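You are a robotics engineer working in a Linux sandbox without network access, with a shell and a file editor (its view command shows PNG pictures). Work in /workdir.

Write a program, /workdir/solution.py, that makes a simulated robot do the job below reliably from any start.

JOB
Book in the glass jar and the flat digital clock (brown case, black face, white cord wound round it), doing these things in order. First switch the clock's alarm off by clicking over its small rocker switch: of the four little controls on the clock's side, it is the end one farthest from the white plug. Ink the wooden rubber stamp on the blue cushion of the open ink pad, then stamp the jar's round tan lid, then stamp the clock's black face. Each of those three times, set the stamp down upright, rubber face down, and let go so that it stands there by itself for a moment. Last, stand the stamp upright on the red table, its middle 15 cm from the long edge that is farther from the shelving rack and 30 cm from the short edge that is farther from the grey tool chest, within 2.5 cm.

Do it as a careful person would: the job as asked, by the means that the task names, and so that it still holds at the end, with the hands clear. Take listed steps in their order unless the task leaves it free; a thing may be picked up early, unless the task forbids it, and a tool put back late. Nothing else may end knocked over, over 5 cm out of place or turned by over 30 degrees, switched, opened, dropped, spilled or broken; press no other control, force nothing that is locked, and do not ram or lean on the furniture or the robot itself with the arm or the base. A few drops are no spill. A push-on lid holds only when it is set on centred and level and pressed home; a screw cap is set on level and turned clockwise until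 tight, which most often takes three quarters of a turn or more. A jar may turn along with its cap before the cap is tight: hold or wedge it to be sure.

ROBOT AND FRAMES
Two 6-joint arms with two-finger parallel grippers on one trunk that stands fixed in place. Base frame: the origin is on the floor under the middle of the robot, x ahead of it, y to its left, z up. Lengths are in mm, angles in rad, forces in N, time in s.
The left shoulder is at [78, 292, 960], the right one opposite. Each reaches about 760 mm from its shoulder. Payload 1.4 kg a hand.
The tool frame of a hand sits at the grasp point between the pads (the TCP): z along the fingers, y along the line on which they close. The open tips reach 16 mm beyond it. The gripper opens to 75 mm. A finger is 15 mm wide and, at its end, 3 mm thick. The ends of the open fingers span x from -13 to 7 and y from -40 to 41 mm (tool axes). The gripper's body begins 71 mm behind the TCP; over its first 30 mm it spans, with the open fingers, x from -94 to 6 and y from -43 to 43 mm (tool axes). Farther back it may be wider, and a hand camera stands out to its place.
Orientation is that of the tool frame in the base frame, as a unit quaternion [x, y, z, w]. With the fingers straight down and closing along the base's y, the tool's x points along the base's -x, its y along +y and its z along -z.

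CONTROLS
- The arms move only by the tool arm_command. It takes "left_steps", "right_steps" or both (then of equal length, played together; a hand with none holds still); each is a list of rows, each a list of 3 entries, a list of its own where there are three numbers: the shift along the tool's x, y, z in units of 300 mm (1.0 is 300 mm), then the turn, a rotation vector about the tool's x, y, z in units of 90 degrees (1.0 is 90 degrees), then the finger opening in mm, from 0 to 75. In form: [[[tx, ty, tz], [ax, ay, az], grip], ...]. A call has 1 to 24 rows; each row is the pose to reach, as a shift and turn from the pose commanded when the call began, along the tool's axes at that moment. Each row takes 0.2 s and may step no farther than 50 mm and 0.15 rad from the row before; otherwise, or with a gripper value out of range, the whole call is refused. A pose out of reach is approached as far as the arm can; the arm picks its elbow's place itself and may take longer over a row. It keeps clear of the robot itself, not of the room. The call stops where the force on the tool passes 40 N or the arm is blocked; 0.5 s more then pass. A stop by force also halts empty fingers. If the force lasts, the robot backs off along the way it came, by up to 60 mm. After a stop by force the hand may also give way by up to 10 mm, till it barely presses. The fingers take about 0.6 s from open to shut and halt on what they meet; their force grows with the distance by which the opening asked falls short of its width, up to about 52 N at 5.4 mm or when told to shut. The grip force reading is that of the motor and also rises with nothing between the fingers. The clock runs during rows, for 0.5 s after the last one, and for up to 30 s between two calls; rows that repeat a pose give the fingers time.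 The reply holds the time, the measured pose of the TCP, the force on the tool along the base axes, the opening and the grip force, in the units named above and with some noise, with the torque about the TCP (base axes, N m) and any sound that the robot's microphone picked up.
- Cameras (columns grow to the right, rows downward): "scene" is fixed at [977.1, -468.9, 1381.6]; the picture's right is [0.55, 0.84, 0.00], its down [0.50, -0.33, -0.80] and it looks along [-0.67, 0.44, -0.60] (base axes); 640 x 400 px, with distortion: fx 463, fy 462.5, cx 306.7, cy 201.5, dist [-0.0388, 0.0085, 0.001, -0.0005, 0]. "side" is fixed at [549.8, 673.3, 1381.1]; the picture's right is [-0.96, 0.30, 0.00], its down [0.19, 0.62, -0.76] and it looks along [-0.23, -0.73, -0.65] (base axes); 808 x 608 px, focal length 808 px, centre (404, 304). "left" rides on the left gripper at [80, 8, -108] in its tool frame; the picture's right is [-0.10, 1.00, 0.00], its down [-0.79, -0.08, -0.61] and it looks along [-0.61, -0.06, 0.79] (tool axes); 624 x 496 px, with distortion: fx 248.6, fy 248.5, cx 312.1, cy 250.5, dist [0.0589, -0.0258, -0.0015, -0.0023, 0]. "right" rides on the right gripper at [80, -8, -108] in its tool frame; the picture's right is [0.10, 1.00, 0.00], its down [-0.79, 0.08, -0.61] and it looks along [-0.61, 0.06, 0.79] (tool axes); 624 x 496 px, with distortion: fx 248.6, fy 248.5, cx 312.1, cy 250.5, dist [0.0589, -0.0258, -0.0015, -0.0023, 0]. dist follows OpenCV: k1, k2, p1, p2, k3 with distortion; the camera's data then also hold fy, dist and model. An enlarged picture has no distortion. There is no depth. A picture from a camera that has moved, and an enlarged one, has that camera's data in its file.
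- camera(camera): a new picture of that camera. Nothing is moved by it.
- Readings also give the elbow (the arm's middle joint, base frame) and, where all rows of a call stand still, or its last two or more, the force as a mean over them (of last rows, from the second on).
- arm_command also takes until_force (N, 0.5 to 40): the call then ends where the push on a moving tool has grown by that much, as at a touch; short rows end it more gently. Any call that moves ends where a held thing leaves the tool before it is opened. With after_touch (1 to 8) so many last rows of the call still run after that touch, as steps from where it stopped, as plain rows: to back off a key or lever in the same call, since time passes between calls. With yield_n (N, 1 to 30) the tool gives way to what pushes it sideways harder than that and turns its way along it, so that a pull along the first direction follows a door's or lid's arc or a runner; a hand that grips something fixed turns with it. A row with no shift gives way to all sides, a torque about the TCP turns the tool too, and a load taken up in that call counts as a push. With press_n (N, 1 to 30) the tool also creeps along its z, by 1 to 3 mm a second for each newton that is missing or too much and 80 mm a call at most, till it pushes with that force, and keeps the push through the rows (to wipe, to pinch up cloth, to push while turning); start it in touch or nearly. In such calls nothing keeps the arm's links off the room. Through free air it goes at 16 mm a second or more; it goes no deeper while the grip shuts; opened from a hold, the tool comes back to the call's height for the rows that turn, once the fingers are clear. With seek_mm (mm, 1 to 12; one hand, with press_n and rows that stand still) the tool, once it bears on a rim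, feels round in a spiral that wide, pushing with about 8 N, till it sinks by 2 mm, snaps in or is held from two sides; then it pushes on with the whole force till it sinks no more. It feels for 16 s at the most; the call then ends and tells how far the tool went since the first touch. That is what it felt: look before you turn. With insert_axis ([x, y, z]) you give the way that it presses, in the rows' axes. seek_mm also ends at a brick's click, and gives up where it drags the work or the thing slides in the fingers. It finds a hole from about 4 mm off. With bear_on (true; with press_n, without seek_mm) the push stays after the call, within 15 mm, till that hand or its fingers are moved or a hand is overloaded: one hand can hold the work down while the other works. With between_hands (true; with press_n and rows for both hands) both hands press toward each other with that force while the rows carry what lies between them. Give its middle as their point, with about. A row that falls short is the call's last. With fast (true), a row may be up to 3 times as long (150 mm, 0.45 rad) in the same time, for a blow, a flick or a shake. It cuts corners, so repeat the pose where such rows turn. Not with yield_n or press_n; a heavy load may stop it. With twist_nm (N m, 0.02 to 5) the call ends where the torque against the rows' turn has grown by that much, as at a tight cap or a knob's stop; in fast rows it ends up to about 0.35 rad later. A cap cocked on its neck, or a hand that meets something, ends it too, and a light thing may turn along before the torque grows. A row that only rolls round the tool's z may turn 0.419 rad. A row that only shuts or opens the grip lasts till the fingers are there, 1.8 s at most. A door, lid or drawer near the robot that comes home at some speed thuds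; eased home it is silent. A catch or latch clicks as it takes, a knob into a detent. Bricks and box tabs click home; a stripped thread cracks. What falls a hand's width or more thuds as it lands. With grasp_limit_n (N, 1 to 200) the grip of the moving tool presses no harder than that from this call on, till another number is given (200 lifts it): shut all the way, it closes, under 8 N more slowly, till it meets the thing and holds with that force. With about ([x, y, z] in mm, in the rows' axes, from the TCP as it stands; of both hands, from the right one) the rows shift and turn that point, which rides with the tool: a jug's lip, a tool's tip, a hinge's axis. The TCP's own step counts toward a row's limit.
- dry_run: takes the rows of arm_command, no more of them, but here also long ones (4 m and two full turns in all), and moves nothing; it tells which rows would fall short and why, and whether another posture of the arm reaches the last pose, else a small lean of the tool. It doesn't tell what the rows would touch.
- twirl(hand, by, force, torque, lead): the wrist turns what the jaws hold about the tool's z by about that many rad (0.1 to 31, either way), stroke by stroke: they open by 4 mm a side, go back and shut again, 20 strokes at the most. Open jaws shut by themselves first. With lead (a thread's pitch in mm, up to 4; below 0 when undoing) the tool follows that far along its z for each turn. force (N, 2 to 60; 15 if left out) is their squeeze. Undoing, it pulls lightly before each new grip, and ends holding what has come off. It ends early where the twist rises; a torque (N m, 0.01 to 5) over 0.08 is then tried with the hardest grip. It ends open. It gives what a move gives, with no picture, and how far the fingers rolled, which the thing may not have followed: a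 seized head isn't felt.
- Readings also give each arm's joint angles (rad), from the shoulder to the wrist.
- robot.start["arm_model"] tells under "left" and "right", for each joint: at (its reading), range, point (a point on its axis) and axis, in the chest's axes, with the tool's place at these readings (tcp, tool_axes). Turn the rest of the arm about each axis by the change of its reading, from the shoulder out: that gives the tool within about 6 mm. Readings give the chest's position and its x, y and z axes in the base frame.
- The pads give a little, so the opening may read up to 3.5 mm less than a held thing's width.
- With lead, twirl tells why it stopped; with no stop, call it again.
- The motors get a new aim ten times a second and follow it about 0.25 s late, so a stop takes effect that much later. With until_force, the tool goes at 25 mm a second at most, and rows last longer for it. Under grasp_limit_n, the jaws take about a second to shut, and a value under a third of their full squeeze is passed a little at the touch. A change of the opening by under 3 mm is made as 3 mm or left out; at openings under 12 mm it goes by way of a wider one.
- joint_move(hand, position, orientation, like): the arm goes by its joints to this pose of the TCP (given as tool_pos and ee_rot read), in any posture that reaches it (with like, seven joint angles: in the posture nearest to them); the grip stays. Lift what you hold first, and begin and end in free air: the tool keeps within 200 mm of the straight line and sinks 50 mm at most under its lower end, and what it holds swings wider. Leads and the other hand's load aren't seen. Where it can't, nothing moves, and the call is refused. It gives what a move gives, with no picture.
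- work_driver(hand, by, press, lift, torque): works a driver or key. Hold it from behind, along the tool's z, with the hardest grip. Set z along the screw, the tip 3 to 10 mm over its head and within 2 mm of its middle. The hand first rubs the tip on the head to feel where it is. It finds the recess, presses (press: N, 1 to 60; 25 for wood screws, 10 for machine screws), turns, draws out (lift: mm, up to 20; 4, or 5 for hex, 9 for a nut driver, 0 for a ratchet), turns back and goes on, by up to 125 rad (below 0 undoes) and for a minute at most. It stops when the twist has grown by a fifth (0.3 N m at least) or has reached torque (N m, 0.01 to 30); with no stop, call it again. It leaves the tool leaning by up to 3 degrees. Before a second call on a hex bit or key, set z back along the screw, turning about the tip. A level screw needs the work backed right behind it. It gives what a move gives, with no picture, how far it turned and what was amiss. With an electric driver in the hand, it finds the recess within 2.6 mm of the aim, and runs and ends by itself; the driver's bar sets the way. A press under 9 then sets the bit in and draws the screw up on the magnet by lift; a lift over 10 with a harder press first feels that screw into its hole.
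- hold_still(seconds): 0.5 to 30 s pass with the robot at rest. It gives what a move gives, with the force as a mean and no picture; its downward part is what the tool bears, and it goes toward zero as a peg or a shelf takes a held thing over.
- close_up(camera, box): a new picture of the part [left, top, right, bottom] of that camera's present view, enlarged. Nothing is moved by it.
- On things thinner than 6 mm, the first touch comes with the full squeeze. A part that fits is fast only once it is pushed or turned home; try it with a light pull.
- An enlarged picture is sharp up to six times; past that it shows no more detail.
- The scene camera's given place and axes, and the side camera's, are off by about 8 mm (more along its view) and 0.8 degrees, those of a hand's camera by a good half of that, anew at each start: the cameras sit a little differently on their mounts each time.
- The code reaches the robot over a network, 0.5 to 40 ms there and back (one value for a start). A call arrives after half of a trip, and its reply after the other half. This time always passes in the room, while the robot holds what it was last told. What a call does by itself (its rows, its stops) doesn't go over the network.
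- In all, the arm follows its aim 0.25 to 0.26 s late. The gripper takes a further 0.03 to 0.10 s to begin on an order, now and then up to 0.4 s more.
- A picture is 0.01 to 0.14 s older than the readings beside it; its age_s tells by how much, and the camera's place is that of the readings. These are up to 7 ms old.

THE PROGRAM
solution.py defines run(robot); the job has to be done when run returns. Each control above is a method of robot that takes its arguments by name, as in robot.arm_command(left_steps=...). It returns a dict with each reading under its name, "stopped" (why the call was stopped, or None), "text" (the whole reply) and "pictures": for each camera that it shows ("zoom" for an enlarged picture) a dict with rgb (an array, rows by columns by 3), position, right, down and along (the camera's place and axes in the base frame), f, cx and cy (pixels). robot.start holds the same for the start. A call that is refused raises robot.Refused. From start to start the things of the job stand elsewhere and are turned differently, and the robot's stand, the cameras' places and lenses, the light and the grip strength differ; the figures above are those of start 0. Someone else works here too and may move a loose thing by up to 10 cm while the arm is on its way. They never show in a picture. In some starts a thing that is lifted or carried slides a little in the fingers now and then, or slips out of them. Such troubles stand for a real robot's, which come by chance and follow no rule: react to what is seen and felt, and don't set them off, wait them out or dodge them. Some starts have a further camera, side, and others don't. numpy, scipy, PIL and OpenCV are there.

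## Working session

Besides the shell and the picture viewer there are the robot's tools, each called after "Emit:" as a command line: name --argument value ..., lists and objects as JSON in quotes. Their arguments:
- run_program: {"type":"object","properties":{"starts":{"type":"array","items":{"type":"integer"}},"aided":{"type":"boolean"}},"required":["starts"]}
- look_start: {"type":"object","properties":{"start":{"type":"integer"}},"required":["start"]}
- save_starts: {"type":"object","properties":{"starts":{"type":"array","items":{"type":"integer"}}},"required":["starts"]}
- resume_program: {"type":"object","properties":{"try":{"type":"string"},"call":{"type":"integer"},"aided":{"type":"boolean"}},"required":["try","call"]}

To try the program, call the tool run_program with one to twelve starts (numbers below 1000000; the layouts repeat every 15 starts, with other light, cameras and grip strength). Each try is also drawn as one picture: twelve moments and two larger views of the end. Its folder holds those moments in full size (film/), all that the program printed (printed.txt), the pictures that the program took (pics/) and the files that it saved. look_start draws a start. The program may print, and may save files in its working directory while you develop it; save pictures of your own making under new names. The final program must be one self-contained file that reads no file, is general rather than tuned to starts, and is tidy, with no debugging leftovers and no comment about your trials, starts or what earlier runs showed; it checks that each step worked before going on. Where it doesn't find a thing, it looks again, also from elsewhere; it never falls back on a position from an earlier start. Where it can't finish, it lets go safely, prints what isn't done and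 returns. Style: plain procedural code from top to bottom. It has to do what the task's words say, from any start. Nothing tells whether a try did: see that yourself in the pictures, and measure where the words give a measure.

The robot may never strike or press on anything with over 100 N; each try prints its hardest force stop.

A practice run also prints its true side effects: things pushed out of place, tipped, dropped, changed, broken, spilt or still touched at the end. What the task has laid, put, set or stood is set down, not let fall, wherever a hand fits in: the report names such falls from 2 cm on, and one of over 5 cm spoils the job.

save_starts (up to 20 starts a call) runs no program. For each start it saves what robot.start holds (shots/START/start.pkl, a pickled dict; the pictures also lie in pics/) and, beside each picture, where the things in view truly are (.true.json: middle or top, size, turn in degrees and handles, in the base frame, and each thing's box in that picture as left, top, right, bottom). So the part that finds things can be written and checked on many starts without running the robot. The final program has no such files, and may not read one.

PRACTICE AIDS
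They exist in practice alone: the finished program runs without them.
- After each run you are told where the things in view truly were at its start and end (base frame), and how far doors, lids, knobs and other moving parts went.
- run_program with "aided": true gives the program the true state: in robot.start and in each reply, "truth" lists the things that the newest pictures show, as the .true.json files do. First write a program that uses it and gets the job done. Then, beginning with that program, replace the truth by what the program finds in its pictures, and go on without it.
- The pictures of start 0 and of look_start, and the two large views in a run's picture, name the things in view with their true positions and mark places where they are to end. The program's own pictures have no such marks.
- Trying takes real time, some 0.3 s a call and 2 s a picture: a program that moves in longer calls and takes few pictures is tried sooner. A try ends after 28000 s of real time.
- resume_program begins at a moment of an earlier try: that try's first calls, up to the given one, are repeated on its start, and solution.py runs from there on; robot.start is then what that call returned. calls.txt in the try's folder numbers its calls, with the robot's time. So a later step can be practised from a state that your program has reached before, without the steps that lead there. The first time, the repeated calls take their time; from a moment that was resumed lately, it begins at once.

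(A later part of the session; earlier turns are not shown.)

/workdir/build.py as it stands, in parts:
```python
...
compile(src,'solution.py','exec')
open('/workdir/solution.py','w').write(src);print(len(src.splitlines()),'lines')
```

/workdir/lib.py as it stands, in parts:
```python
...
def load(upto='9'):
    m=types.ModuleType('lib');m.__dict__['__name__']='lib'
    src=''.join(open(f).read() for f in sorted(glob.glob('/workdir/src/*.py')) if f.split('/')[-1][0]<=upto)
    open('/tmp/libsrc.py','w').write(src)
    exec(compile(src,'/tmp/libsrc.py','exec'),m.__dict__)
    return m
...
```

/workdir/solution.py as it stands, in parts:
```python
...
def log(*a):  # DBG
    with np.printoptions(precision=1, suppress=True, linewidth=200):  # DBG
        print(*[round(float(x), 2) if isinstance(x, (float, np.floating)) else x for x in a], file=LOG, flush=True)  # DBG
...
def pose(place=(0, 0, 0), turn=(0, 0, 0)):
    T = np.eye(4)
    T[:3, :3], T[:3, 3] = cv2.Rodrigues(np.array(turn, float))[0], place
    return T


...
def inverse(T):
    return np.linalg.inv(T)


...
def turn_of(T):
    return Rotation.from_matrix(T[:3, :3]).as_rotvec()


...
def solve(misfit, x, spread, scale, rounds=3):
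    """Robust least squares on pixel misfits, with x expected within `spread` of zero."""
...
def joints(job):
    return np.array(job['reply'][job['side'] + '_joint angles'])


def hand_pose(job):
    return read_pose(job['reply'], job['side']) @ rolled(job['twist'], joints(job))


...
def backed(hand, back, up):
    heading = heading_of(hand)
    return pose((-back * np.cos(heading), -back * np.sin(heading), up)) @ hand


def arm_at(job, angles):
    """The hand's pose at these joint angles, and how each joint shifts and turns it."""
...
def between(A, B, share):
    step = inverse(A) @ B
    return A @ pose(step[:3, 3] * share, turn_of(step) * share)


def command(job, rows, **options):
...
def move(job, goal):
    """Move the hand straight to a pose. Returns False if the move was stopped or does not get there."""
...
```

```bash
cd /workdir && cat src/4_job.py
```

```text
# Looking

def look(job, box=None):
    """A new view from the hand's camera, or an enlarged one of a box in it."""
    if box is None:
        view = make_view(job, job['robot'].camera(camera='left')['pictures']['left'])
    else:
        view = make_view(job, job['robot'].close_up(camera='left', box=box)['pictures']['zoom'])
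    CALLS[0] += 1  # DBG
    job['n'] = view['n'] = job.get('n', 0) + 1  # DBG
    log('  look', view['n'], '#', CALLS[0])  # DBG
    TAPE.append(('view', view['n'], CALLS[0], {k: v for k, v in job['reply'].items() if k != 'pictures'}, {k: job[k] for k in ('gains', 'lens', 'twist', 'level', 'held')}, dict(job['places'])))  # DBG
    if holding(job):
        follow_held(job, view)
    return view


def holding(job):
    return job['held'] is not None and 20 < job['reply']['left_grip_width'] < 45


def follow_held(job, view):
    """Update how the stamp sits in the fingers, and hide it from the fits of other things."""
    last = view['tool'] @ job['held']
    found = fit(view, 'stamp', last, [3, 3, 3, .02, .02, .05])
    note('held', view, found)  # DBG
    if found['share'] < .8:
        knob, axis = apply(last, KNOB), view['tool'][:3, 1]
        swung = [pose(knob, axis * angle) @ pose(-knob) @ last for angle in np.radians([0, -12, 12, -25, 25, -45, 45, -70, 70])]
        other = best_fit(view, 'stamp', swung, [6, 6, 6, .15, .15, .15])
        if other and other['share'] > found['share'] + .1 and np.linalg.norm(apply(other['pose'], KNOB) - knob) < 15:
            found = other
    if convincing(found, .1):
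        job['held'] = inverse(view['tool']) @ found['pose']
    log('   in hand: knob', apply(job['held'], KNOB), 'axis', np.degrees(np.arctan2(job['held'][:2, 2], -job['held'][2, 2])), 'w', job['reply']['left_grip_width'], truth(job, 'rubber stamp'))  # DBG
    cover(view, view['tool'] @ job['held'], SHAPES['stamp'][0][1] + [BULK[-2][1]])


def righted(T):
    return pose(T[:3, 3], UP * yaw_of(T)) if upright(T) else T


def search(job, view, kind):
    """The best fit of a thing anywhere in a picture. The stamp may also lie, or be on top of something."""
    if kind != 'stamp':
        return best_fit(view, kind, guesses_for(view, kind, job['level']), [30, 30, 6, .015, .015, .5])
    levels = job['level'] + np.array([5, 45, 90])
    guesses = [T for z in levels for T in guesses_for(view, kind, z)] + [T for z in levels[:2] for T in lying_guesses(view, z)]
    return best_fit(view, kind, guesses, [30, 30, 12, .05, .05, .5])


def follow(job, view, kind):
    """Update a thing's place from a picture, or forget it if it is gone. Tells whether it still is about where it was."""
    last = job['places'][kind]
    found = fit(view, kind, last, [8, 8, 4, .012, .012, .08] if upright(last) else [8, 8, 4, .08, .08, .08])
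    note('near', view, found)  # DBG
    if found['sought'] > 30 and not convincing(found, -.08):
        other = search(job, view, kind)
        turned_round = other and kind == 'clock' and other['pose'][:3, 0] @ last[:3, 0] < 0
        if other and not turned_round and distance(other['pose'], last) < 160 and merit(other) > 1.25 * merit(found):
            found = other
    if convincing(found, .1):
        job['places'][kind] = righted(found['pose'])
        if distance(found['pose'], last) >= 20: log('MOVED', kind, brief(last), brief(found['pose']))  # DBG
        return distance(found['pose'], last) < 20
    if found['sought'] > 30 and found['share'] < .3:
        log('LOST', kind)  # DBG
        del job['places'][kind]
    return kind in job['places']


def go_to_lookout(job, number):
    place, tilt = LOOKOUTS[number]
    place = np.array(place, float)
    travel(job, hand_at(place, bearing(job, place), np.radians(tilt)))


def find(job, kind):
    """Make sure that a thing's place is known, looking from one lookout after another if it is not."""
    for number in 2 * list(range(len(LOOKOUTS))):
        if kind in job['places']:
            return
        rise(job)
        go_to_lookout(job, number)
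        found = search(job, look(job), kind)
        if found:
            job['places'][kind] = righted(found['pose'])
            log('FOUND', kind, brief(found['pose']), truth(job, 'rubber stamp', 'lid', 'ink pad'))  # DBG
    if kind not in job['places']:
        raise RuntimeError('the %s is nowhere to be seen' % kind)


def survey(job):
    """Calibrate the hand and find all the things, from as many lookouts as it takes."""
    views = [make_view(job, job['reply']['pictures']['left'])]
    for number in range(len(LOOKOUTS)):
        go_to_lookout(job, number)
        views.append(look(job))
        if number == 0:
            continue
        calibrate_lens(job, views)
        for kinds, spread in ((THINGS[:-1], [30, 30, 25, .07, .07, .5]), (THINGS, [30, 30, 6, .015, .015, .5])):
            for view in views:
                seat_view(job, view)
            sightings = [best_fit(view, kind, guesses_for(view, kind, job['level']), spread) for view in views for kind in kinds]
            if any(sightings):
                calibrate_hand(job, views, [s for s in sightings if s])
        log('survey', {k: brief(T) for k, T in job['places'].items()})  # DBG
        if len(job['places']) == len(THINGS):
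            return
    for kind in THINGS:
        find(job, kind)


# The alarm

def press_pose(job, back, up=0.):
    """The shut hand before the rocker's raised half, rolled so that a fingertip's edge crosses the rocker's edge."""
    clock = job['places']['clock']
    hand = hand_at(apply(clock, PUSH), yaw_of(clock) - np.radians(85), np.radians(52), FINGERTIP)
    return backed(hand, back, up) @ pose(turn=UP * np.pi / 2)


def rocker_state(job, view):
    """'on' or 'off', by which half of the rocker stands out in an enlarged picture; None if that does not show."""
    pivot = job['places']['clock'] @ pose(PIVOT)
    x, y = np.clip(project(view, pivot[:3, 3])[0], 60, np.array(view['value'].shape[::-1]) - 60).astype(int).tolist()
    zoom = look(job, [x - 52, y - 41, x + 52, y + 41])
    on, off = [max(fit(zoom, state, pivot @ pose((dx, 0, dz)), [2, 2, 2, .01, .01, .02], (24, 14, 7, 4, 3))['share']
                   for dx in (-4, 0, 4) for dz in (-3, 3)) for state in ('on', 'off')]
    log('ROCKER on/off', on, off, truth(job, 'alarm switch'))  # DBG
    if max(on, off) > .55 and abs(on - off) > .1:
        return 'on' if on > off else 'off'


def hold_clock(job, helper):
    """Bear down on the clock with the right hand, since the rocker takes more force than the clock's friction gives."""
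    spot = apply(job['places']['clock'], HOLD)
    touch = hand_at(spot, bearing(helper, spot), np.radians(30), FINGERTIP)
    helper['grip'] = 0
    if move(helper, backed(touch, 70, 150)) and move(helper, backed(touch, 0, 35)) and lower(helper, touch, 7, 31):
        log('HOLD', apply(inverse(job['places']['clock']) @ hand_pose(helper), FINGERTIP) - HOLD, np.array(helper['reply']['right_wrist_force']))  # DBG
        bear(helper, -20 * UP)
    log('HOLD', apply(inverse(job['places']['clock']) @ hand_pose(helper), FINGERTIP) - HOLD, np.array(helper['reply']['right_wrist_force']))  # DBG


def press_rocker(job):
    """Set the fingertip on the rocker and push harder and harder, until it clicks or the fingertip strays."""
    for back, within in ((25, 3), (8, 2), (3, 1.5)):
        if not (settle(job, press_pose(job, back), within) and follow(job, look(job), 'clock')):
            return False
    settle(job, press_pose(job, 0), 1, rounds=3)
    for force in range(2, 28, 2):
        if 'click' in job['reply']['text']:
            break
        if job['reply']['stopped'] or not follow(job, look(job), 'clock'):
            return False
        clock = job['places']['clock']
        stray = apply(inverse(clock) @ hand_pose(job), FINGERTIP) - PUSH
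        log('  tip', force, stray, np.array(job['reply']['left_wrist_force']) @ clock[:3, :3], truth(job, 'alarm switch'))  # DBG
        if (abs(stray) > [5.5, 6, 7.5]).any():
            return False
        bear(job, force * clock[:3, :3] @ ([.09, -1, -.05] - np.clip(.04 * stray, -.15, .15) * [1, 0, 1]))
    return 'click' in job['reply']['text']


def switch_alarm_off(job, helper):
    clicked = False
    set_grip(job, 0)
    for _ in range(7):
        find(job, 'clock')
        if not travel(job, press_pose(job, 45, 55)):
            continue
        view = look(job)
        if not follow(job, view, 'clock'):
            continue
        state = rocker_state(job, view)
        if state == 'off' or (clicked and state is None):
            return set_grip(job, OPEN)
        hold_clock(job, helper)
        clicked = press_rocker(job)
        ease(job)
        move(job, backed(hand_pose(job), 30, 5))
        park(helper)
    raise RuntimeError('the rocker does not click over')


# The stamp

def spot_on(job, kind):
    """Where the stamp is to stand on a thing, its long side along x; for 'aside', a free place on the table."""
    if kind != 'aside':
        return job['places'][kind] @ pose(SPOTS[kind])
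    spots = apply(job['places']['table'], [(x, -y, 0) for x in range(90, 300, 20) for y in range(90, 300, 20)])
    crowded = sum(ground_under(job, spots, margin, ['stamp']) > job['level'] + 5 for margin in (45., 65., 85.))
    shoulder = apply(job['chest'], job['model']['point'][0])
    return pose(spots[np.argmin(100 * crowded + abs(np.linalg.norm((spots - shoulder)[:, :2], axis=1) - 390))])


def landing(job, kind, yaw, held):
    """The hand's pose when the stamp, held like this, stands on its spot turned by yaw."""
    return spot_on(job, kind) @ pose(turn=UP * yaw) @ inverse(held)


def peek(hand):
    """A pose from which the camera sees past the carried stamp to where it is to go."""
    return backed(hand, 45 + 110 * max(0, np.pi - lean_of(hand) - .8), 55)


def strain(job, hand):
    """How far (rad, about squared) the hand is turned from its easiest posture at that place."""
    return 3 - np.trace(hand_at(hand[:3, 3], bearing(job, hand[:3, 3]), .7)[:3, :3].T @ hand[:3, :3])


def ways_to_land(job, kind, held):
    """The yaws at which the stamp fits on its spot, each with how awkward it is for the hand."""
    spot, ways = spot_on(job, kind), []
    lane = spot_on(job, 'clock') if kind == 'jar' and 'clock' in job['places'] else None
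    for yaw in (0, np.pi) if kind in ('pad', 'clock') else np.radians(np.arange(0, 360, 12)):
        cost = strain(job, spot @ pose(turn=UP * yaw) @ inverse(held))
        if lane is not None:    # it should also stand well for being carried on to the clock
            cost += np.sin(yaw_of(lane) - bearing(job, lane[:3, 3]) - yaw_of(spot) - yaw + bearing(job, spot[:3, 3])) ** 2
        ways.append((cost, yaw))
    return sorted(ways)[:10]


def comfort(job, hand, approach, floor=0.):
    """How freely the hand can be there and get there: from 0 (not at all) to 4."""
    room = headroom(job, hand, ['stamp'], floor)
    grade = np.searchsorted([0, 8, 15, 15], room)
    for T in (hand, backed(hand, 0, 20), approach):
        grade = grade and min(grade, np.searchsorted([.05, .12, .3, .5], reach_margin(job, T)))
    return grade


def grasps_of(job, stamp, askew):
    """Poses of the hand in which the fingers close level on the knob; on a lying stamp, across it or askew."""
    knob = apply(stamp, KNOB)
    if upright(stamp):
        return [hand_at(knob, bearing(job, knob) + swing, tilt, GRASP)
                for swing in np.radians(np.arange(-90, 91, 10)) for tilt in np.radians(np.arange(28, 73, 4))]
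    return [hand_at(knob, np.arctan2(stamp[1, 2], stamp[0, 2]) + np.radians(end + side * askew), tilt, SHALLOW_GRASP)
            for end in (0, 180) for side in (1, -1) for tilt in np.radians(np.arange(-38, 47, 6))]


def plan_grasp(job, kind, askew):
    """The easiest grasp of the stamp with which it can be stood on `kind` (if that is given), or None."""
    stamp, best, least = job['places']['stamp'], None, 0
    floor = 0. if upright(stamp) else apply(stamp, np.r_[SOLE, BALL])[:, 2].min() - job['level'] - 12
    takes, grades = grasps_of(job, stamp, askew), {}
    for _, k, yaw in sorted((strain(job, take) + cost, k, yaw) for k, take in enumerate(takes)
                            for cost, yaw in (ways_to_land(job, kind, inverse(take) @ stamp) if kind else [(0, 0)])):
        if k not in grades:
            grades[k] = comfort(job, takes[k], takes[k] @ pose(UP * -65), floor)
        grade = grades[k]
        if kind and grade > least:
            give = landing(job, kind, yaw, inverse(takes[k]) @ stamp)
            grade = min(grade, comfort(job, give, peek(give)))
        if grade > least:
            best, least = takes[k], grade
            chosen = np.degrees([heading_of(best) - bearing(job, best[:3, 3]), np.pi - lean_of(best), yaw] + ([heading_of(give) - bearing(job, give[:3, 3]), np.pi - lean_of(give)] if kind else []))  # DBG
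        if least == 4:
            break
    if least: log('PLAN', kind, chosen, least, askew)  # DBG
    return best


def plan_landing(job, kind):
    """The yaw at which the stamp, as it now sits in the fingers, is best stood on `kind`, or None if it cannot be."""
    best, least = None, 0
    for _, yaw in ways_to_land(job, kind, job['held']):
        give = landing(job, kind, yaw, job['held'])
        grade = min(3, comfort(job, give, backed(give, 20, 25)))
        if grade > least:
            best, least = yaw, grade
    return best


def release(job):
    """Open the fingers and draw them back from the stamp."""
    job['held'] = None
    set_grip(job, OPEN)
    move(job, within_reach(job, hand_pose(job) @ pose(UP * -65)))


def pick_up(job, kind):
    """Take the stamp by its knob, in a way that suits its next place; failing that, only to put it down better."""
    def take(back):
        knob = apply(job['places']['stamp'], KNOB)
        return pose(knob - planned_knob) @ grasp @ pose(UP * -back)

    find(job, 'stamp')
    planned_knob = apply(job['places']['stamp'], KNOB)
    purposes, job['grip'] = [(kind, 0), ('aside', 0)], OPEN
    if not upright(job['places']['stamp']):
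        purposes, job['grip'] = [('aside', 0), ('aside', 15), (None, 0), (None, 20), (None, 40)], 52
    for purpose, askew in purposes:
        grasp = plan_grasp(job, purpose, askew)
        if grasp is not None:
            break
    else:
        raise RuntimeError('the stamp cannot be taken where it is')
    if not (travel(job, take(65)) and follow(job, look(job), 'stamp')):
        return False
    for back, within in ((20, 3), (0, 1.5)):
        if not (settle(job, take(back), within) and follow(job, look(job), 'stamp')):
            release(job)
            return False
    if distance(hand_pose(job), take(0)) > 3:
        settle(job, take(0), 1.5)
    set_grip(job, 0, grasp_limit_n=30)
    job['held'] = inverse(hand_pose(job)) @ job['places'].pop('stamp')
    if holding(job):
        settle(job, backed(hand_pose(job), 0, 25), 7, rounds=2)
        look(job)
    if holding(job) and purpose != kind:
        put_away(job)
    return holding(job)


def off_spot(job, kind, stamp):
    return np.linalg.norm((stamp - spot_on(job, kind))[:2, 3])


def set_down(job, kind, yaw):
    """Stand the held stamp on its spot and let go of it; stops short if the stamp or the spot is not as expected."""
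    def give(up=0.):
        return backed(landing(job, kind, yaw, job['held']), 0, up)

    def all_well():
        if not holding(job):
            return False
        view = look(job)
        return kind in ('table', 'aside') or follow(job, view, kind)

    if not (travel(job, within_reach(job, peek(give()))) and all_well() and travel(job, give(16)) and all_well()
            and lower(job, give(), 2.5, 8) and all_well() and off_spot(job, kind, hand_pose(job) @ job['held']) < 9):
        log('NOT SET', kind, holding(job))  # DBG
        if holding(job):
            settle(job, backed(hand_pose(job), 0, 25), 7, rounds=2)
        return False
    job['places']['stamp'] = righted(hand_pose(job) @ job['held'])
    log('  release at', (inverse(spot_on(job, kind)) @ job['places']['stamp'])[:3, 3], truth(job, 'rubber stamp'))  # DBG
    release(job)
    job['reply'] = job['robot'].hold_still(seconds=2)
    CALLS[0] += 1  # DBG
    return True


def stands_on(job, kind):
    """Whether the stamp is seen to stand upright on its spot."""
    view = look(job)
    follow(job, view, 'stamp')
    if 'stamp' not in job['places']:
        return False
    stamp = job['places']['stamp']
    cover(view, stamp, SHAPES['stamp'][0][1] + [BULK[-2][1]])
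    if kind != 'table':
        follow(job, view, kind)
    log('STOOD', kind, kind in job['places'] and (inverse(spot_on(job, kind)) @ stamp)[:3, 3], truth(job, 'rubber stamp', dict(pad='ink pad', jar='lid', clock='digital clock').get(kind)))  # DBG
    return kind in job['places'] and upright(stamp) and off_spot(job, kind, stamp) < 14


def measures_right(job):
    """Measure the stamp against the table's edges in one picture, and correct the table's place by what that shows."""
    put = job['places']['stamp']
    for share, height in ((.45, 240), (.3, 280)):
        place = between(job['places']['table'], spot_on(job, 'table'), share)[:3, 3] + UP * height
        travel(job, hand_at(place, np.arctan2(*(put[:3, 3] - place)[1::-1]), .1))
        view = look(job)
        if not follow(job, view, 'stamp'):
            return False
        table = search(job, view, 'table')
        if table:
            job['places']['table'] = pose((put - job['places']['stamp'])[:3, 3]) @ righted(table['pose'])
            log('MEASURED', share, (inverse(spot_on(job, 'table')) @ put)[:3, 3], truth(job, 'rubber stamp', 'red table'))  # DBG
            break
    return off_spot(job, 'table', put) < 16


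def put_away(job):
    """Put the held stamp on a free place of the table: upright if it can be, or else lying so that it is easy to right."""
    yaw = plan_landing(job, 'aside')
    if (yaw is not None and set_down(job, 'aside', yaw)) or not holding(job):
        return
    ways = []
    for turn in np.radians(np.arange(0, 360, 10)):
        hand = pose(turn=UP * turn) @ hand_pose(job)
        corners = apply(hand @ job['held'], np.vstack([SOLE, BALL]))
        hand = pose(spot_on(job, 'aside')[:3, 3] - np.r_[corners[:, :2].mean(0), corners[:, 2].min()]) @ hand
        outward = (pose(turn=-UP * bearing(job, hand[:3, 3])) @ hand @ job['held'])[0, 2]
        ways.append((reach_margin(job, hand) > .1, -abs(outward + .25), hand))    # best across the arm, the knob a little inward
    down = max(ways, key=lambda way: way[:2])[2]
    log('LAID', [(w[0], round(w[1], 1)) for w in ways if w[0]][::3])  # DBG
    if travel(job, backed(down, 0, 25)):
        lower(job, down, 3, 16)
    job['places']['stamp'] = righted(hand_pose(job) @ job['held'])
    release(job)


def stand_stamp_on(job, kind):
    for _ in range(12):
        log('TRY', kind, job['reply']['time'])  # DBG
        if job['held'] is not None and not holding(job):
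            log('DROPPED', truth(job, 'rubber stamp'))  # DBG
            release(job)
        find(job, kind)
        if not (holding(job) or pick_up(job, kind)):
            continue
        yaw = plan_landing(job, kind)
        if yaw is None:
            log('ASIDE')  # DBG
            put_away(job)
        elif set_down(job, kind, yaw) and stands_on(job, kind) and (kind != 'table' or measures_right(job)):
            return
    raise RuntimeError('the stamp does not come to stand on the ' + kind)


def run(robot):
    start = robot.start
    job = dict(robot=robot, side='left', reply=start, model=start['arm_model']['left'], chest=pose(start['chest position']),
               gains=grey_gains(start['pictures']['left']['rgb']), lens=LENS, twist=np.eye(4), level=760.,
               places={}, held=None, grip=OPEN, aim=None)
    helper = dict(job, side='right', model=start['arm_model']['right'])
    left_to_do = ['switch the alarm off', 'ink the stamp', "stamp the jar's lid", "stamp the clock's face", 'stand the stamp on the table']
    try:
        park(helper)
        survey(job)
        switch_alarm_off(job, helper)
        left_to_do.pop(0)
        for kind in ('pad', 'jar', 'clock', 'table'):
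            stand_stamp_on(job, kind)
            left_to_do.pop(0)
        print('Done.')
    except (RuntimeError, robot.Refused) as trouble:
        log(traceback.format_exc())  # DBG
        print('Stopped: %s. Not done: %s.' % (trouble, '; '.join(left_to_do)))
        ease(job)
        park(helper)
        if holding(job):
            put_away(job)
        rise(job)
    except Exception:  # DBG
        log(traceback.format_exc()); print(traceback.format_exc()[-600:])  # DBG
    finally:  # DBG
        pickle.dump(TAPE, open('tape.pkl', 'wb'))  # DBG
```

```bash
cd /workdir; cat sm.py; cat lg.sh; cat t5.py; ls; ls runs* 2>/dev/null | tail -5
```

```text
"""python3 sm.py RUN [v]: one-line-per-event summary of dev logs"""
import sys,glob,re,numpy as np
for d in sorted(glob.glob('runs/%s*'%sys.argv[1]),key=lambda d:int(d.split('start')[1])):
    out=[];t=''
    for l in open(d+'/log.txt'):
        l=l.rstrip();m=re.search(r' t ([\d.]+) #',l)
        if m:t=m.group(1)
        w=l.split()
        if not w: continue
        if w[0]=='ROCKER': out.append('R%s/%s'%(w[2],w[3]))
        elif w[0]=='tip': tip=w[1]
        elif 'click' in l and '!!' in l: out.append('click@'+(tip if 'tip' in dir() else '?'))
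        elif '!!' in l: out.append('!!%s(t%s)'%(l[6:70 if 'reach' not in l else 32],t))
        elif w[0]=='STOOD': out.append('%s%s'%(w[1],re.sub(r'\s+',' ',l[l.index(w[1])+len(w[1]):].split("[(")[0]).strip()))
        elif w[0]=='MEASURED':
            a=re.search(r"'rubber st', \[(\S+), (\S+),",l);b=re.search(r"'red table', \[(\S+), (\S+),",l);e=''
            if a and b:
                v=np.array([float(a[1])-float(b[1])+592,float(a[2])-float(b[2])+131]);e='true %.0f %.0f'%((v[0]+v[1])*.707,(v[1]-v[0])*.707)
            out.append('M'+re.sub(r'\s+',' ',l[9:].split("[(")[0])+e)
        elif w[0] in('NOT','MOVED','LOST','FOUND','DROPPED','ASIDE','Traceback') or 'Error' in w[0]: out.append('<%s t%s>'%(' '.join(l.split("[(")[0].split()[:2 if w[0]=='FOUND' else 14]),t))
    print(d[9:],'t',t,' '.join(out)[:int(sys.argv[2]) if len(sys.argv)>2 else 900])
#!/bin/bash
# lg.sh RUN from_regex to_regex [n]
awk "/$2/{f=1} f{print} f&&/$3/{exit}" runs/$1/log.txt | grep -v "held stamp\|best9 stamp" | sed -e "s/\[('rubber st', /T /" -e 's/, None)\]//' -e 's/ F \[[^]]*\]//' -e 's/  */ /g' | cut -c1-${5:-140} | tail -${4:-60}
"""jumps of (truth - reading) of the held stamp between successive commands"""
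import lib,numpy as np,glob,pickle,sys
L=lib.load('4')
np.set_printoptions(precision=1,suppress=True,linewidth=200)
R=[]
for d in sorted(glob.glob('runs/%s*'%sys.argv[1])):
    tape=pickle.load(open(d+'/tape.pkl','rb'));held=None;S=[];prev=None
    for e in tape:
        if e[0]=='view': held,tw=e[4]['held'],e[4]['twist']
        if e[0]=='cmd' and e[1]=='left':
            r=e[3];q=np.array(r['left_joint angles']);dq=q-prev if prev is not None else 0*q;prev=q
            if held is not None and 20<r['left_grip_width']<45:
                T=L.read_pose(r)@L.rolled(tw,q);s=[t for t in r['truth'] if t['name']=='rubber stamp']
                if s: S.append((r['time'],(np.array(s[0]['centre'])-L.apply(T@held,[0,0,39]))[2],q[3],dq[3],dq[1],np.linalg.norm(e[2][0])*300))
    S=np.array(S)
    for i in range(2,len(S)-2):
        dev=S[i,1]-np.median(S[max(0,i-2):i+3,1]);R.append(abs(dev))
        if abs(dev)>5: print(d[9:],'t%.0f dev %.0f elbow %.2f dq3 %.2f dq1 %.2f D %.0f'%(S[i,0],dev,*S[i,2:]))
print(len(R),np.percentile(R,[50,90,99]))
build.py
cal.py
cal2.py
cal3.py
col.py
e1.py
e2.py
e3.py
e4.py
e5.py
ed.py
fing.pkl
fing.py
jo.pkl
jo.py
jo2.py
kin.py
lg.sh
lib.py
offl.py
offl2.py
pics
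rect.py
rk.py
runs
shape.json
shape.py
shape2.py
sheet.py
shots
show.py
sm.py
solution.py
src
src_013
start0
stiff.py
t1.py
t2.py
t3.py
t4.py
t5.py
tab.py
v
vis.py
016_start10
016_start11
016_start13
016_start3
016_start9
```

```bash
cd /workdir && python3 sm.py 016 1500; python3 t5.py 016; cat t4.py; sed -n 1,40p runs/016_start3/calls.txt | cut -c1-160 | head -8; ls runs/016_start3
```

```text
start1 t 291.3 R0.76/0.43 click@12 R0.49/0.69 pad[-1. -3. 2.5] jar[ 2.2 -1.4 -2.3] clock[-1.8 -5.8 -0.2] table[ 2.3 -2. -3.9] M0.45 [ 5.4 -0.4 -4.1] true 4 1
start3 t 779.8 R0.74/0.42 click@6 R0.42/0.54 pad[ 1.8 -5.2 2.1] jar[ 4.3 0.2 -1.7] <LOST clock t215.4> <NOT SET clock True t215.4> !!['left hand out of reach, (t218.4) <FOUND clock t226.3> <LOST clock t234.3> <NOT SET clock True t234.3> !!['left hand out of reach, (t234.3) !!['left hand out of reach, (t236.8) <FOUND clock t245.3> <ASIDE t245.3> <NOT lowered [15.8 14.2 13.4 12.4 9.9 8. 5.9 3.6 0.6 -1.3 -3.9 -7. t267.4> <NOT SET aside True t267.4> <ASIDE t327.4> <NOT lowered [12.4 10.8 7.5 6.6 2.9 2.3 0. -2.3 -4.4 -7.4 -9.1] t346.0> <NOT SET aside True t346.0> <ASIDE t487.5> <ASIDE t528.7> <NOT lowered [16.6 13.3 10.5 10. 8.3 5.4 3. 0.6 -1.9 -4.6 -6.5 -8.9] t548.7> <NOT SET aside True t548.7> !!['left hand out of reach, (t574.3) !!['left hand out of reach, (t577.6) <Traceback (most recent call last): t774.3> <RuntimeError: the stamp does not come to stand on the clock t774.3>
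start9 t 575.5 <MOVED clock (541.9 -141.4 770.3 yaw 43.7 lean 0.0) (528.0 -141.2 789.6 yaw 44.5 t31.6> R0.74/0.45 click@6 R0.53/0.68 pad[-2.2 -5.6 2.1] jar[-0.8 -0.5 -0.4] clock[-0.1 -2.9 1.4] <NOT SET table True t289.1> <NOT SET table True t311.9> <NOT SET table True t332.0> <NOT SET table True t354.7> <NOT SET table True t374.4> <NOT SET table True t394.4> <NOT SET table True t414.5> <NOT SET table True t436.8> <NOT SET table True t456.5> <NOT SET table True t476.5> <NOT SET table True t498.7> <NOT SET table True t518.0> <Traceback (most recent call last): t522.0> <RuntimeError: the stamp does not come to stand on the table t522.0> <NOT SET aside True t541.9>
start10 t 282.1 R0.68/0.41 click@6 R0.4/0.47 pad[-0.2 -0.7 -0.9] jar[ 1.7 -0.1 -1.7] clock[-1.1 -6. -1.4] table[ 1.6 -2.8 3.4] M0.45 [-2.9 -2.5 1. ] true 4 -6
start11 t 300.7 R0.81/0.48 click@8 R0.44/0.6 pad[ 0.5 -6. 1.1] jar[ 0.6 0.5 -1.1] clock[-1. -9. 0.5] table[ 2.6 -2.1 -4.2] M0.45 [ 9.8 -1.2 -3.9] true 8 1
start13 t 291.0 R0.71/0.39 click@6 R0.41/0.53 pad[ 1. -2.7 1.3] jar[ 3.4 2.6 -1.9] clock[-2.2 -2.3 0.1] table[1.9 3. 1.7] M0.45 [-1.2 0.7 -0.2] true 3 -1
start3 t215 dev 28 elbow 0.45 dq3 -0.87 dq1 0.58 D 98
start3 t222 dev -17 elbow 0.60 dq3 0.28 dq1 -0.20 D 51
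start3 t226 dev -6 elbow 0.84 dq3 0.24 dq1 -0.46 D 271
start3 t231 dev 9 elbow 1.28 dq3 0.44 dq1 0.07 D 222
start3 t234 dev 55 elbow 0.33 dq3 -0.95 dq1 0.65 D 101
start3 t237 dev -35 elbow 0.29 dq3 -0.04 dq1 -0.05 D 25
start3 t238 dev 8 elbow 0.28 dq3 -0.00 dq1 0.03 D 23
start3 t241 dev -20 elbow 0.83 dq3 0.54 dq1 -0.39 D 82
start3 t245 dev -8 elbow 0.82 dq3 -0.01 dq1 -0.31 D 247
582 [0.2 0.9 8.5]
import lib,numpy as np,glob,pickle,sys
L=lib.load('4')
np.set_printoptions(precision=1,suppress=True,linewidth=200)
tape=pickle.load(open('runs/%s/tape.pkl'%sys.argv[1],'rb'));t0,t1=map(float,sys.argv[2:4]);held=None
for e in tape:
    if e[0]=='view':
        if e[4]['held'] is not None: held,tw=e[4]['held'],e[4]['twist']
        if t0<=e[3]['time']<=t1: print('   view',e[1])
    if e[0]=='cmd' and e[1]=='left' and held is not None and t0<=e[3]['time']<=t1:
        r=e[3];T=L.read_pose(r)@L.rolled(tw,r['left_joint angles'])
        s=[t for t in r['truth'] if t['name']=='rubber stamp']
        print(r['time'],T[:3,3],np.array(s[0]['centre'])-L.apply(T@held,[0,0,39]) if s else '',np.round(r['left_joint angles'],3).tolist(),np.array(r['left_wrist_force']),np.array(e[2][0])*300)
1 3.4 s arm_command
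2 3.5 s camera
3 6.6 s arm_command
4 6.7 s camera
5 12.2 s arm_command
6 17.6 s arm_command
7 19.8 s arm_command
8 22.9 s arm_command
calls.txt
film
film.png
log.txt
pics
printed.txt
solution.py
tape.pkl
```

```bash
cd /workdir && grep -n "TRY\|PLAN\|NOT\|LOST\|ASIDE\|lowered\|survey\|hand \[" runs/016_start9/log.txt | cut -c1-260 | head -70
```

```text
23:hand [0.5 7.2 0.9] 764.58 0.94 [ 1.6 -2.8  5.9  0.5  2.5  0.3 -1.8  0.2 -6.2]
39:hand [-0.6 -0.6 -0.1] 770.3 0.98 [ 0.1 -3.4  7.4 -2.1  3.8  1.8  1.9 -0.4 -9.3]
40:survey {'stamp': '(454.9 163.8 770.3 yaw 43.2 lean 0.0)', 'jar': '(567.6 189.9 770.3 yaw 1.5 lean 0.0)', 'pad': '(350.1 202.1 770.3 yaw 101.8 lean 0.0)', 'table': '(169.0 177.3 770.3 yaw 43.9 lean 0.0)', 'clock': '(541.9 -141.4 770.3 yaw 43.7 lean 0.0)'}
70:  lowered [ 38.1  36.7  28.6  18.3  15.4   5.   -1.   -7.9 -13.2 -21.  -25.4 -25.5 -26.1 -26.5] [-2.  -0.2  8.6]
112:TRY pad 106.7
113:PLAN pad [-20.1  32.    0.   38.4  32. ] 4 0
158:  lowered [13.5 10.3 10.4  7.6  8.   3.7  3.2  3.1  2.9] [ 0.6 -0.7  5.2]
170:TRY jar 161.2
171:PLAN jar [ 10.1  28.   84.  -16.8  28. ] 4 0
207:  lowered [15.7 13.  11.3  6.1  0.3  0.1] [ 7.6 -0.9  2.3]
220:TRY clock 199.8
221:PLAN clock [-0.  40.   0.  -7.5 40. ] 4 0
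261:  lowered [22.3 19.3 16.7 14.9 15.1 13.4  9.   1.6  1.3  1. ] [ 2.2 -1.3  1.3]
273:TRY table 239.7
274:PLAN table [ 0.  40.  36.  -3.4 40. ] 4 0
321:  lowered [19.3 17.  14.9 11.2 11.2 11.4 10.9 11.  10.7 10.3] [-4.9 -0.7  3.2]
322:NOT SET table True
325:TRY table 293.4
346:  lowered [16.9 13.3 14.3 13.8 12.1 12.2 11.9 11.8 11.2 11.  10.8] [-2.5  1.1  3.8]
347:NOT SET table True
350:TRY table 316.2
370:  lowered [16.8 13.5 12.5 11.6 11.6 11.8 11.7 11.5 11.4] [0.9 0.6 2.8]
371:NOT SET table True
374:TRY table 336.3
396:  lowered [18.  15.4 12.5 12.9 11.2 11.2 11.  10.9 10.6 10.6 10.5] [-1.6  0.3  3.7]
397:NOT SET table True
400:TRY table 359.0
419:  lowered [15.4 15.5 11.8 11.2 11.2 11.5 11.2 10.9 10.8] [-2.9 -0.1  2.4]
420:NOT SET table True
423:TRY table 378.7
443:  lowered [17.9 14.7 12.3 11.6 12.  11.8 11.7 11.5 11.3] [ 0.4 -0.1  3.4]
444:NOT SET table True
447:TRY table 398.7
468:  lowered [18.8 15.  11.7 12.5 12.2 11.9 11.7 11.5 11.5] [1.5 0.7 2.7]
469:NOT SET table True
472:TRY table 418.8
494:  lowered [18.7 16.8 13.4 15.  12.1 11.7 11.5 11.  10.8 11.  10.9] [-1.3  0.1  5.3]
495:NOT SET table True
498:TRY table 441.1
518:  lowered [16.8 15.3 13.1 12.3 12.5 12.2 12.4 12.1 11.8] [-0.5 -0.1  4.9]
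519:NOT SET table True
522:TRY table 460.7
542:  lowered [17.4 14.6 12.8 12.4 12.3 12.2 12.1 11.9 11.7] [-0.8  1.1  4.4]
543:NOT SET table True
546:TRY table 480.8
567:  lowered [17.5 15.4 14.3 13.3 12.3 12.1 12.1 11.9 11.8 11.6 11.4] [0.  0.1 3.8]
568:NOT SET table True
571:TRY table 503.0
591:  lowered [16.4 13.3 12.4 12.4 12.6 12.4 12.2 12. ] [-3.1  0.1  4. ]
592:NOT SET table True
621:  lowered [11.8 11.8 11.5 11.7 11.4 11.1 11. ] [-2.   0.5  4.1]
622:NOT SET aside True
643:  lowered [37.1 34.8 32.1 29.8 25.6 20.9 20.2 17.7 14.5 11.8 11.  11.2 11.  10.9 10.5 10.3] [-2.5  0.7  5.2]
```

```bash
cd /workdir && python3 t4.py 016_start3 200 246 | cut -c1-190; awk '/TRY clock/{f=1} f{print} /FOUND/{if(f)exit}' runs/016_start3/log.txt | grep -v "held stamp\|best9 stamp" | sed -e "s/\[('rubber st', /T /" -e 's/, None)\]//' -e 's/  */ /g' | cut -c1-200 | tail -32
```

```text
201.1 [654.5 133.7 897.1] [-8.1  1.  12.2] [0.236, 0.778, 0.0, 1.354, 0.038, 1.398, -0.133] [-4.5  1.6  0.4] [ 4.   0.6 -0.5]
   view 31
203.7 [654.6 134.  897.2] [-8.2 -0.3 12.1] [0.236, 0.778, 0.0, 1.354, 0.038, 1.398, -0.133] [-2.8  0.4  0.6] [0 0 0]
205.9 [651.5 134.1 900.9] [-8.3  0.4 10.4] [0.236, 0.78, 0.0, 1.311, 0.119, 1.398, -0.133] [-1.5  0.8 -2.5] [-20.8   0.3 -13.9]
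207.8 [653.4 134.1 920.9] [-8.7 -0.4 11.4] [0.236, 0.752, 0.0, 1.293, 0.14, 1.398, -0.133] [ 0.   0.  -3.4] [-18.9   1.4 -10.2]
   view 32
212.1 [ 521.3 -108.3  935.4] [-10.1  -3.5   8. ] [0.735, 0.716, 0.0, 1.314, 0.12, 1.602, -0.023] [-3.7  4.1 -0.3] [   6.1 -279.1  -13.1]
   view 33
215.4 [ 578.4 -163.2  875.8] [  0.9 -12.6  34.6] [0.737, 1.292, 0.0, 0.445, 0.456, 1.602, -0.003] [ 1.7 -0.8  0.7] [ 8.7 -4.3 97.3]
   view 34
218.4 [ 576.5 -160.9  889.2] [-11.3  -0.8   4.5] [0.737, 1.314, 0.0, 0.339, 0.55, 1.602, -0.003] [-1.2  1.3 -0.9] [-20.3   0.6 -14.5]
219.6 [ 577.9 -161.9  903.4] [-9.  -3.6  5.4] [0.737, 1.302, 0.0, 0.321, 0.557, 1.602, -0.003] [-1.8  2.7 -0.7] [-11.1  -0.2  -4.5]
222.2 [ 559.1 -145.3  921.2] [-13.4   1.2 -12.7] [0.737, 1.107, 0.0, 0.602, 0.527, 1.602, -0.005] [ 1.1 -1.4 -3.5] [-26.7   1.2 -43. ]
226.3 [ 430.1   76.8 1006.3] [ -2.9 -10.1  -0.7] [0.541, 0.649, 0.0, 0.84, 1.417, 1.564, -0.009] [ 4.2 -2.1  1.4] [  90.5   87.3 -240.4]
   view 35
230.8 [ 519.  -104.8  933.6] [-5.  -6.6  7.9] [0.728, 0.723, 0.0, 1.285, 0.183, 1.587, -0.009] [-2.7  4.  -0.2] [-148.  -110.4  123.1]
   view 36
234.3 [ 574.4 -160.   853.3] [ 10.6 -20.3  61.1] [0.735, 1.375, 0.0, 0.332, 0.538, 1.593, -0.007] [ 5.3 -3.9 -2. ] [  1.   -4.4 100.6]
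   view 37
236.8 [ 579.4 -164.6  900.6] [-12.7   0.1 -28.9] [0.737, 1.326, 0.0, 0.288, 0.559, 1.593, -0.007] [-2.4  3.9  1.3] [-19.5   0.5 -15.6]
238.4 [ 572.6 -158.6  877.8] [-5.1 -6.7  6.4] [0.737, 1.353, 0.0, 0.284, 0.6, 1.599, -0.009] [-0.4 -0.3 -0.5] [22.2 -0.3  7. ]
241.3 [ 538.7 -127.7  922.7] [-15.5   2.7 -21.9] [0.737, 0.967, 0.0, 0.827, 0.492, 1.597, -0.01] [-5.5  4.4 -4.5] [-32.    2.1 -76. ]
245.3 [ 429.5   74.4 1007.6] [ -2.8 -11.4  -2.1] [0.55, 0.656, 0.0, 0.822, 1.428, 1.576, -0.003] [ 4.  -2.7  1. ] [  87.4   85.2 -214.5]
   view 38
 movel 4 (653.9 134.4 896.9 yaw -25.2 lean 60.0) err [ 0.6 -0.7 0.2] [-0.1 0.2 -0. ] F [-4.5 1.6 0.4] w 74.5 el 1.35 t 201.1 # 119
 look 31 # 120
 near stamp (654.8 134.7 838.8 yaw 60.4 lean 0.3) 119 0.78
 grip 0 29.9 29.9 at [654.6 134. 897.2] F [-2.8 0.4 0.6]
 movel 8 (654.6 134.0 922.2 yaw -24.8 lean 59.8) err [ -3.1 0.1 -21.3] [0.5 2.1 0. ] F [-1.5 0.8 -2.5] w 29.9 el 1.31 t 205.9 # 122
 movel 7 (654.6 134.0 922.2 yaw -24.8 lean 59.8) err [-1.2 0.1 -1.3] [0.2 0.7 0. ] F [ 0. 0. -3.4] w 29.9 el 1.29 t 207.8 # 123
 look 32 # 124
 in hand: knob [-0.6 0.1 -6.9] axis [-58.7 0.1] w 29.9 T [645.0, 134.0, 912.0], -120.0, 1
 travel 1 [3]
 movel 18 (518.4 -110.7 920.5 yaw -40.5 lean 58.7) err [ 2.9 2.4 14.9] [-0.5 -1.9 -0.2] F [-3.7 4.1 -0.3] w 29.9 el 1.31 t 212.1 # 125
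 look 33 # 126
 in hand: knob [-0.3 0.1 -6.6] axis [-58.2 -0.1] w 29.9 T [512.0, -111.0, 924.0], -135.0, 1
 near clock (633.7 -195.6 753.9 yaw 44.4 lean 0.7) 142 0.62
 travel 1 [1]
 movel 12 (577.4 -160.4 874.6 yaw -40.1 lean 58.2) err [ 1. -2.8 1.2] [ 0.2 -0.1 -0.1] F [ 1.7 -0.8 0.7] w 29.9 el 0.45 t 215.4 # 127
 look 34 # 128
 in hand: knob [-0.6 0. -6.6] axis [-57.9 -0. ] w 29.9 T [575.0, -172.0, 892.0], -135.0, 2
 near clock (635.0 -196.2 752.5 yaw 43.9 lean 0.1) 24 0.06
 best4 clock (718.7 18.7 758.4 yaw -80.3 lean 0.1) 40 0.31
LOST clock
NOT SET clock True
 movel 8 (578.4 -163.2 900.8 yaw -40.5 lean 58.1) err [ -1.9 2.3 -11.6] [ 0.4 0.5 -0.1] F [-1.2 1.3 -0.9] w 29.9 el 0.34 t 218.4 # 129
 !! ['left hand out of reach, approached as far as the arm can: row 3 (row 3: the arm is stretched; short by 5.0 mm and 0.0 rad)'] None
 movel 6 (578.4 -163.2 900.8 yaw -40.5 lean 58.1) err [-0.5 1.3 2.6] [-0.5 -0.4 -0.1] F [-1.8 2.7 -0.7] w 29.9 el 0.32 t 219.6 # 130
TRY clock 219.6
 movel 10 (563.0 -148.6 949.9 yaw -40.4 lean 58.7) err [ -3.9 3.3 -28.7] [2.1 2.3 0. ] F [ 1.1 -1.4 -3.5] w 29.9 el 0.6 t 222.2 # 131
 travel 1 [22]
 movel 18 (430.0 80.0 1000.0 yaw -30.8 lean 15.0) err [ 0.1 -3.2 6.3] [-1.7 -1.4 0.4] F [ 4.2 -2.1 1.4] w 29.9 el 0.84 t 226.3 # 132
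 look 35 # 133
 in hand: knob [-0.1 0.1 -7. ] axis [-57.5 0.3] w 29.9 T [413.0, 75.0, 995.0], -123.0, 43
 best4 clock (626.0 -187.1 761.7 yaw 44.3 lean 0.3) 87 0.62
FOUND clock (626.0 -187.1 761.7 yaw 44.3 lean 0.3) T [413.0, 75.0, 995.0], -123.0, 43, None), ('ink pad', [425.0, 18.0, 774.0], -139.0, None, None), ('lid', [643.0, 134.0, 837.0], -135.0, 0, None), ('
```

```bash
cd /workdir && cat build.py && cat > exp1.py <<'EOF'


def ik(job, hand):
    angles, limits, scale = joints(job), np.array(job['model']['range']), np.repeat([1, 200], 3)
    for _ in range(40):
        T, J = arm_at(job, angles)
        error, J = np.r_[hand[:3, 3] - T[:3, 3], turn_of(hand @ inverse(T))] * scale, J * scale[:, None]
        step = J.T @ np.linalg.solve(J @ J.T + 25 * np.eye(6), error)
        angles = angles + step / max(1, abs(step).max() / .5)
    return angles


def run(robot):
    start = robot.start
    job = dict(robot=robot, side='left', reply=start, model=MODEL, chest=pose(CHEST), twist=np.eye(4), level=760., places={}, held=None, grip=0, aim=None)
    def dev():
        s = [t for t in job['reply']['truth'] if t['name'] == 'rubber stamp'][0]
        return s['centre'][2] - job['reply']['left_tool_pos'][2]
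    def watch(name, n=7):
        out = [(job['reply']['left_tool_pos'][2], dev())]
        for _ in range(n):
            job['reply'] = robot.hold_still(seconds=.5)
            out.append((job['reply']['left_tool_pos'][2], dev()))
        log(name, 'el', joints(job)[3], 't', job['reply']['time'], 'z', np.array(out)[:, 0], 'dev', np.array(out)[:, 1])
    def go(goal, count, joint):
        q0 = joints(job); here = arm_at(job, q0)[0]; now = hand_pose(job)
        q1 = ik(job, here @ inverse(now) @ goal)
        s = np.arange(1, count + 1) / count
        rows = []
        for k in s ** 3 * (10 - 15 * s + 6 * s * s):
            step = inverse(here) @ arm_at(job, q0 + k * (q1 - q0))[0] if joint else inverse(now) @ between(now, goal, k)
            rows.append([list(step[:3, 3] / 300), list(turn_of(step) / (np.pi / 2)), 0])
        command(job, rows)
    job['reply'] = robot.hold_still(seconds=.5)
    P = hand_pose(job)
    for name, dist, count, joint in (('cart12', 74, 12, 0), ('cart24', 74, 24, 0), ('joint12', 74, 12, 1), ('joint20', 74, 20, 1), ('cart12 near', 58, 12, 0), ('joint12 near', 58, 12, 1)):
        G = backed(P, -dist, -15)
        go(G, count, joint)
        watch(name)
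        go(P, 24, 1)
        job['reply'] = robot.hold_still(seconds=3)
        move(job, P)
        watch('  back', 2)
EOF
python3 - <<'EOF'
import pickle
s=pickle.load(open('/workdir/shots/3/start.pkl','rb'))
src=open('/workdir/solution.py').read()
open('/workdir/solution_016.py','w').write(src)
src=src[:src.index('def run(robot)')]+'MODEL=%r\nCHEST=%r\n'%(s['arm_model']['left'],list(s['chest position']))+open('/workdir/exp1.py').read()
open('/workdir/solution.py','w').write(src)
EOF
python3 -c "import ast;ast.parse(open('/workdir/solution.py').read())"; grep -n "^MODEL" solution.py | cut -c1-300; sed -n 120,128p runs/016_start3/calls.txt
```

```text
"""python3 build.py dev|final"""
import glob,sys,re
src=''.join(open(f).read() for f in sorted(glob.glob('/workdir/src/*.py')))
if sys.argv[1]=='final':
    src=''.join(l for l in src.splitlines(True) if not l.rstrip().endswith('# DBG'))
    src=re.sub(r'\n{4,}','\n\n\n',src)
compile(src,'solution.py','exec')
open('/workdir/solution.py','w').write(src);print(len(src.splitlines()),'lines')
1098:MODEL={'at': [0.49131, 0.19129, 0.0, 1.48301, 1.47864, 1.56591, 0.4859], 'range': [[-2.58309, 3.01942], [-1.53589, 2.05949], [0.0, 0.0], [0.03491, 3.05433], [-1.53589, 1.53589], [0.03491, 3.10669], [-2.05949, 2.05949]], 'point': [[60.0, 300.0, -40.9], [77.6, 290.5, 0.0], [77.6, 290.5, 0.0], [12
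120 201.1 s camera
121 203.7 s arm_command
122 205.9 s arm_command
123 207.8 s arm_command
124 207.8 s camera
125 212.1 s arm_command
126 212.1 s camera
127 215.4 s arm_command
128 215.5 s camera
```

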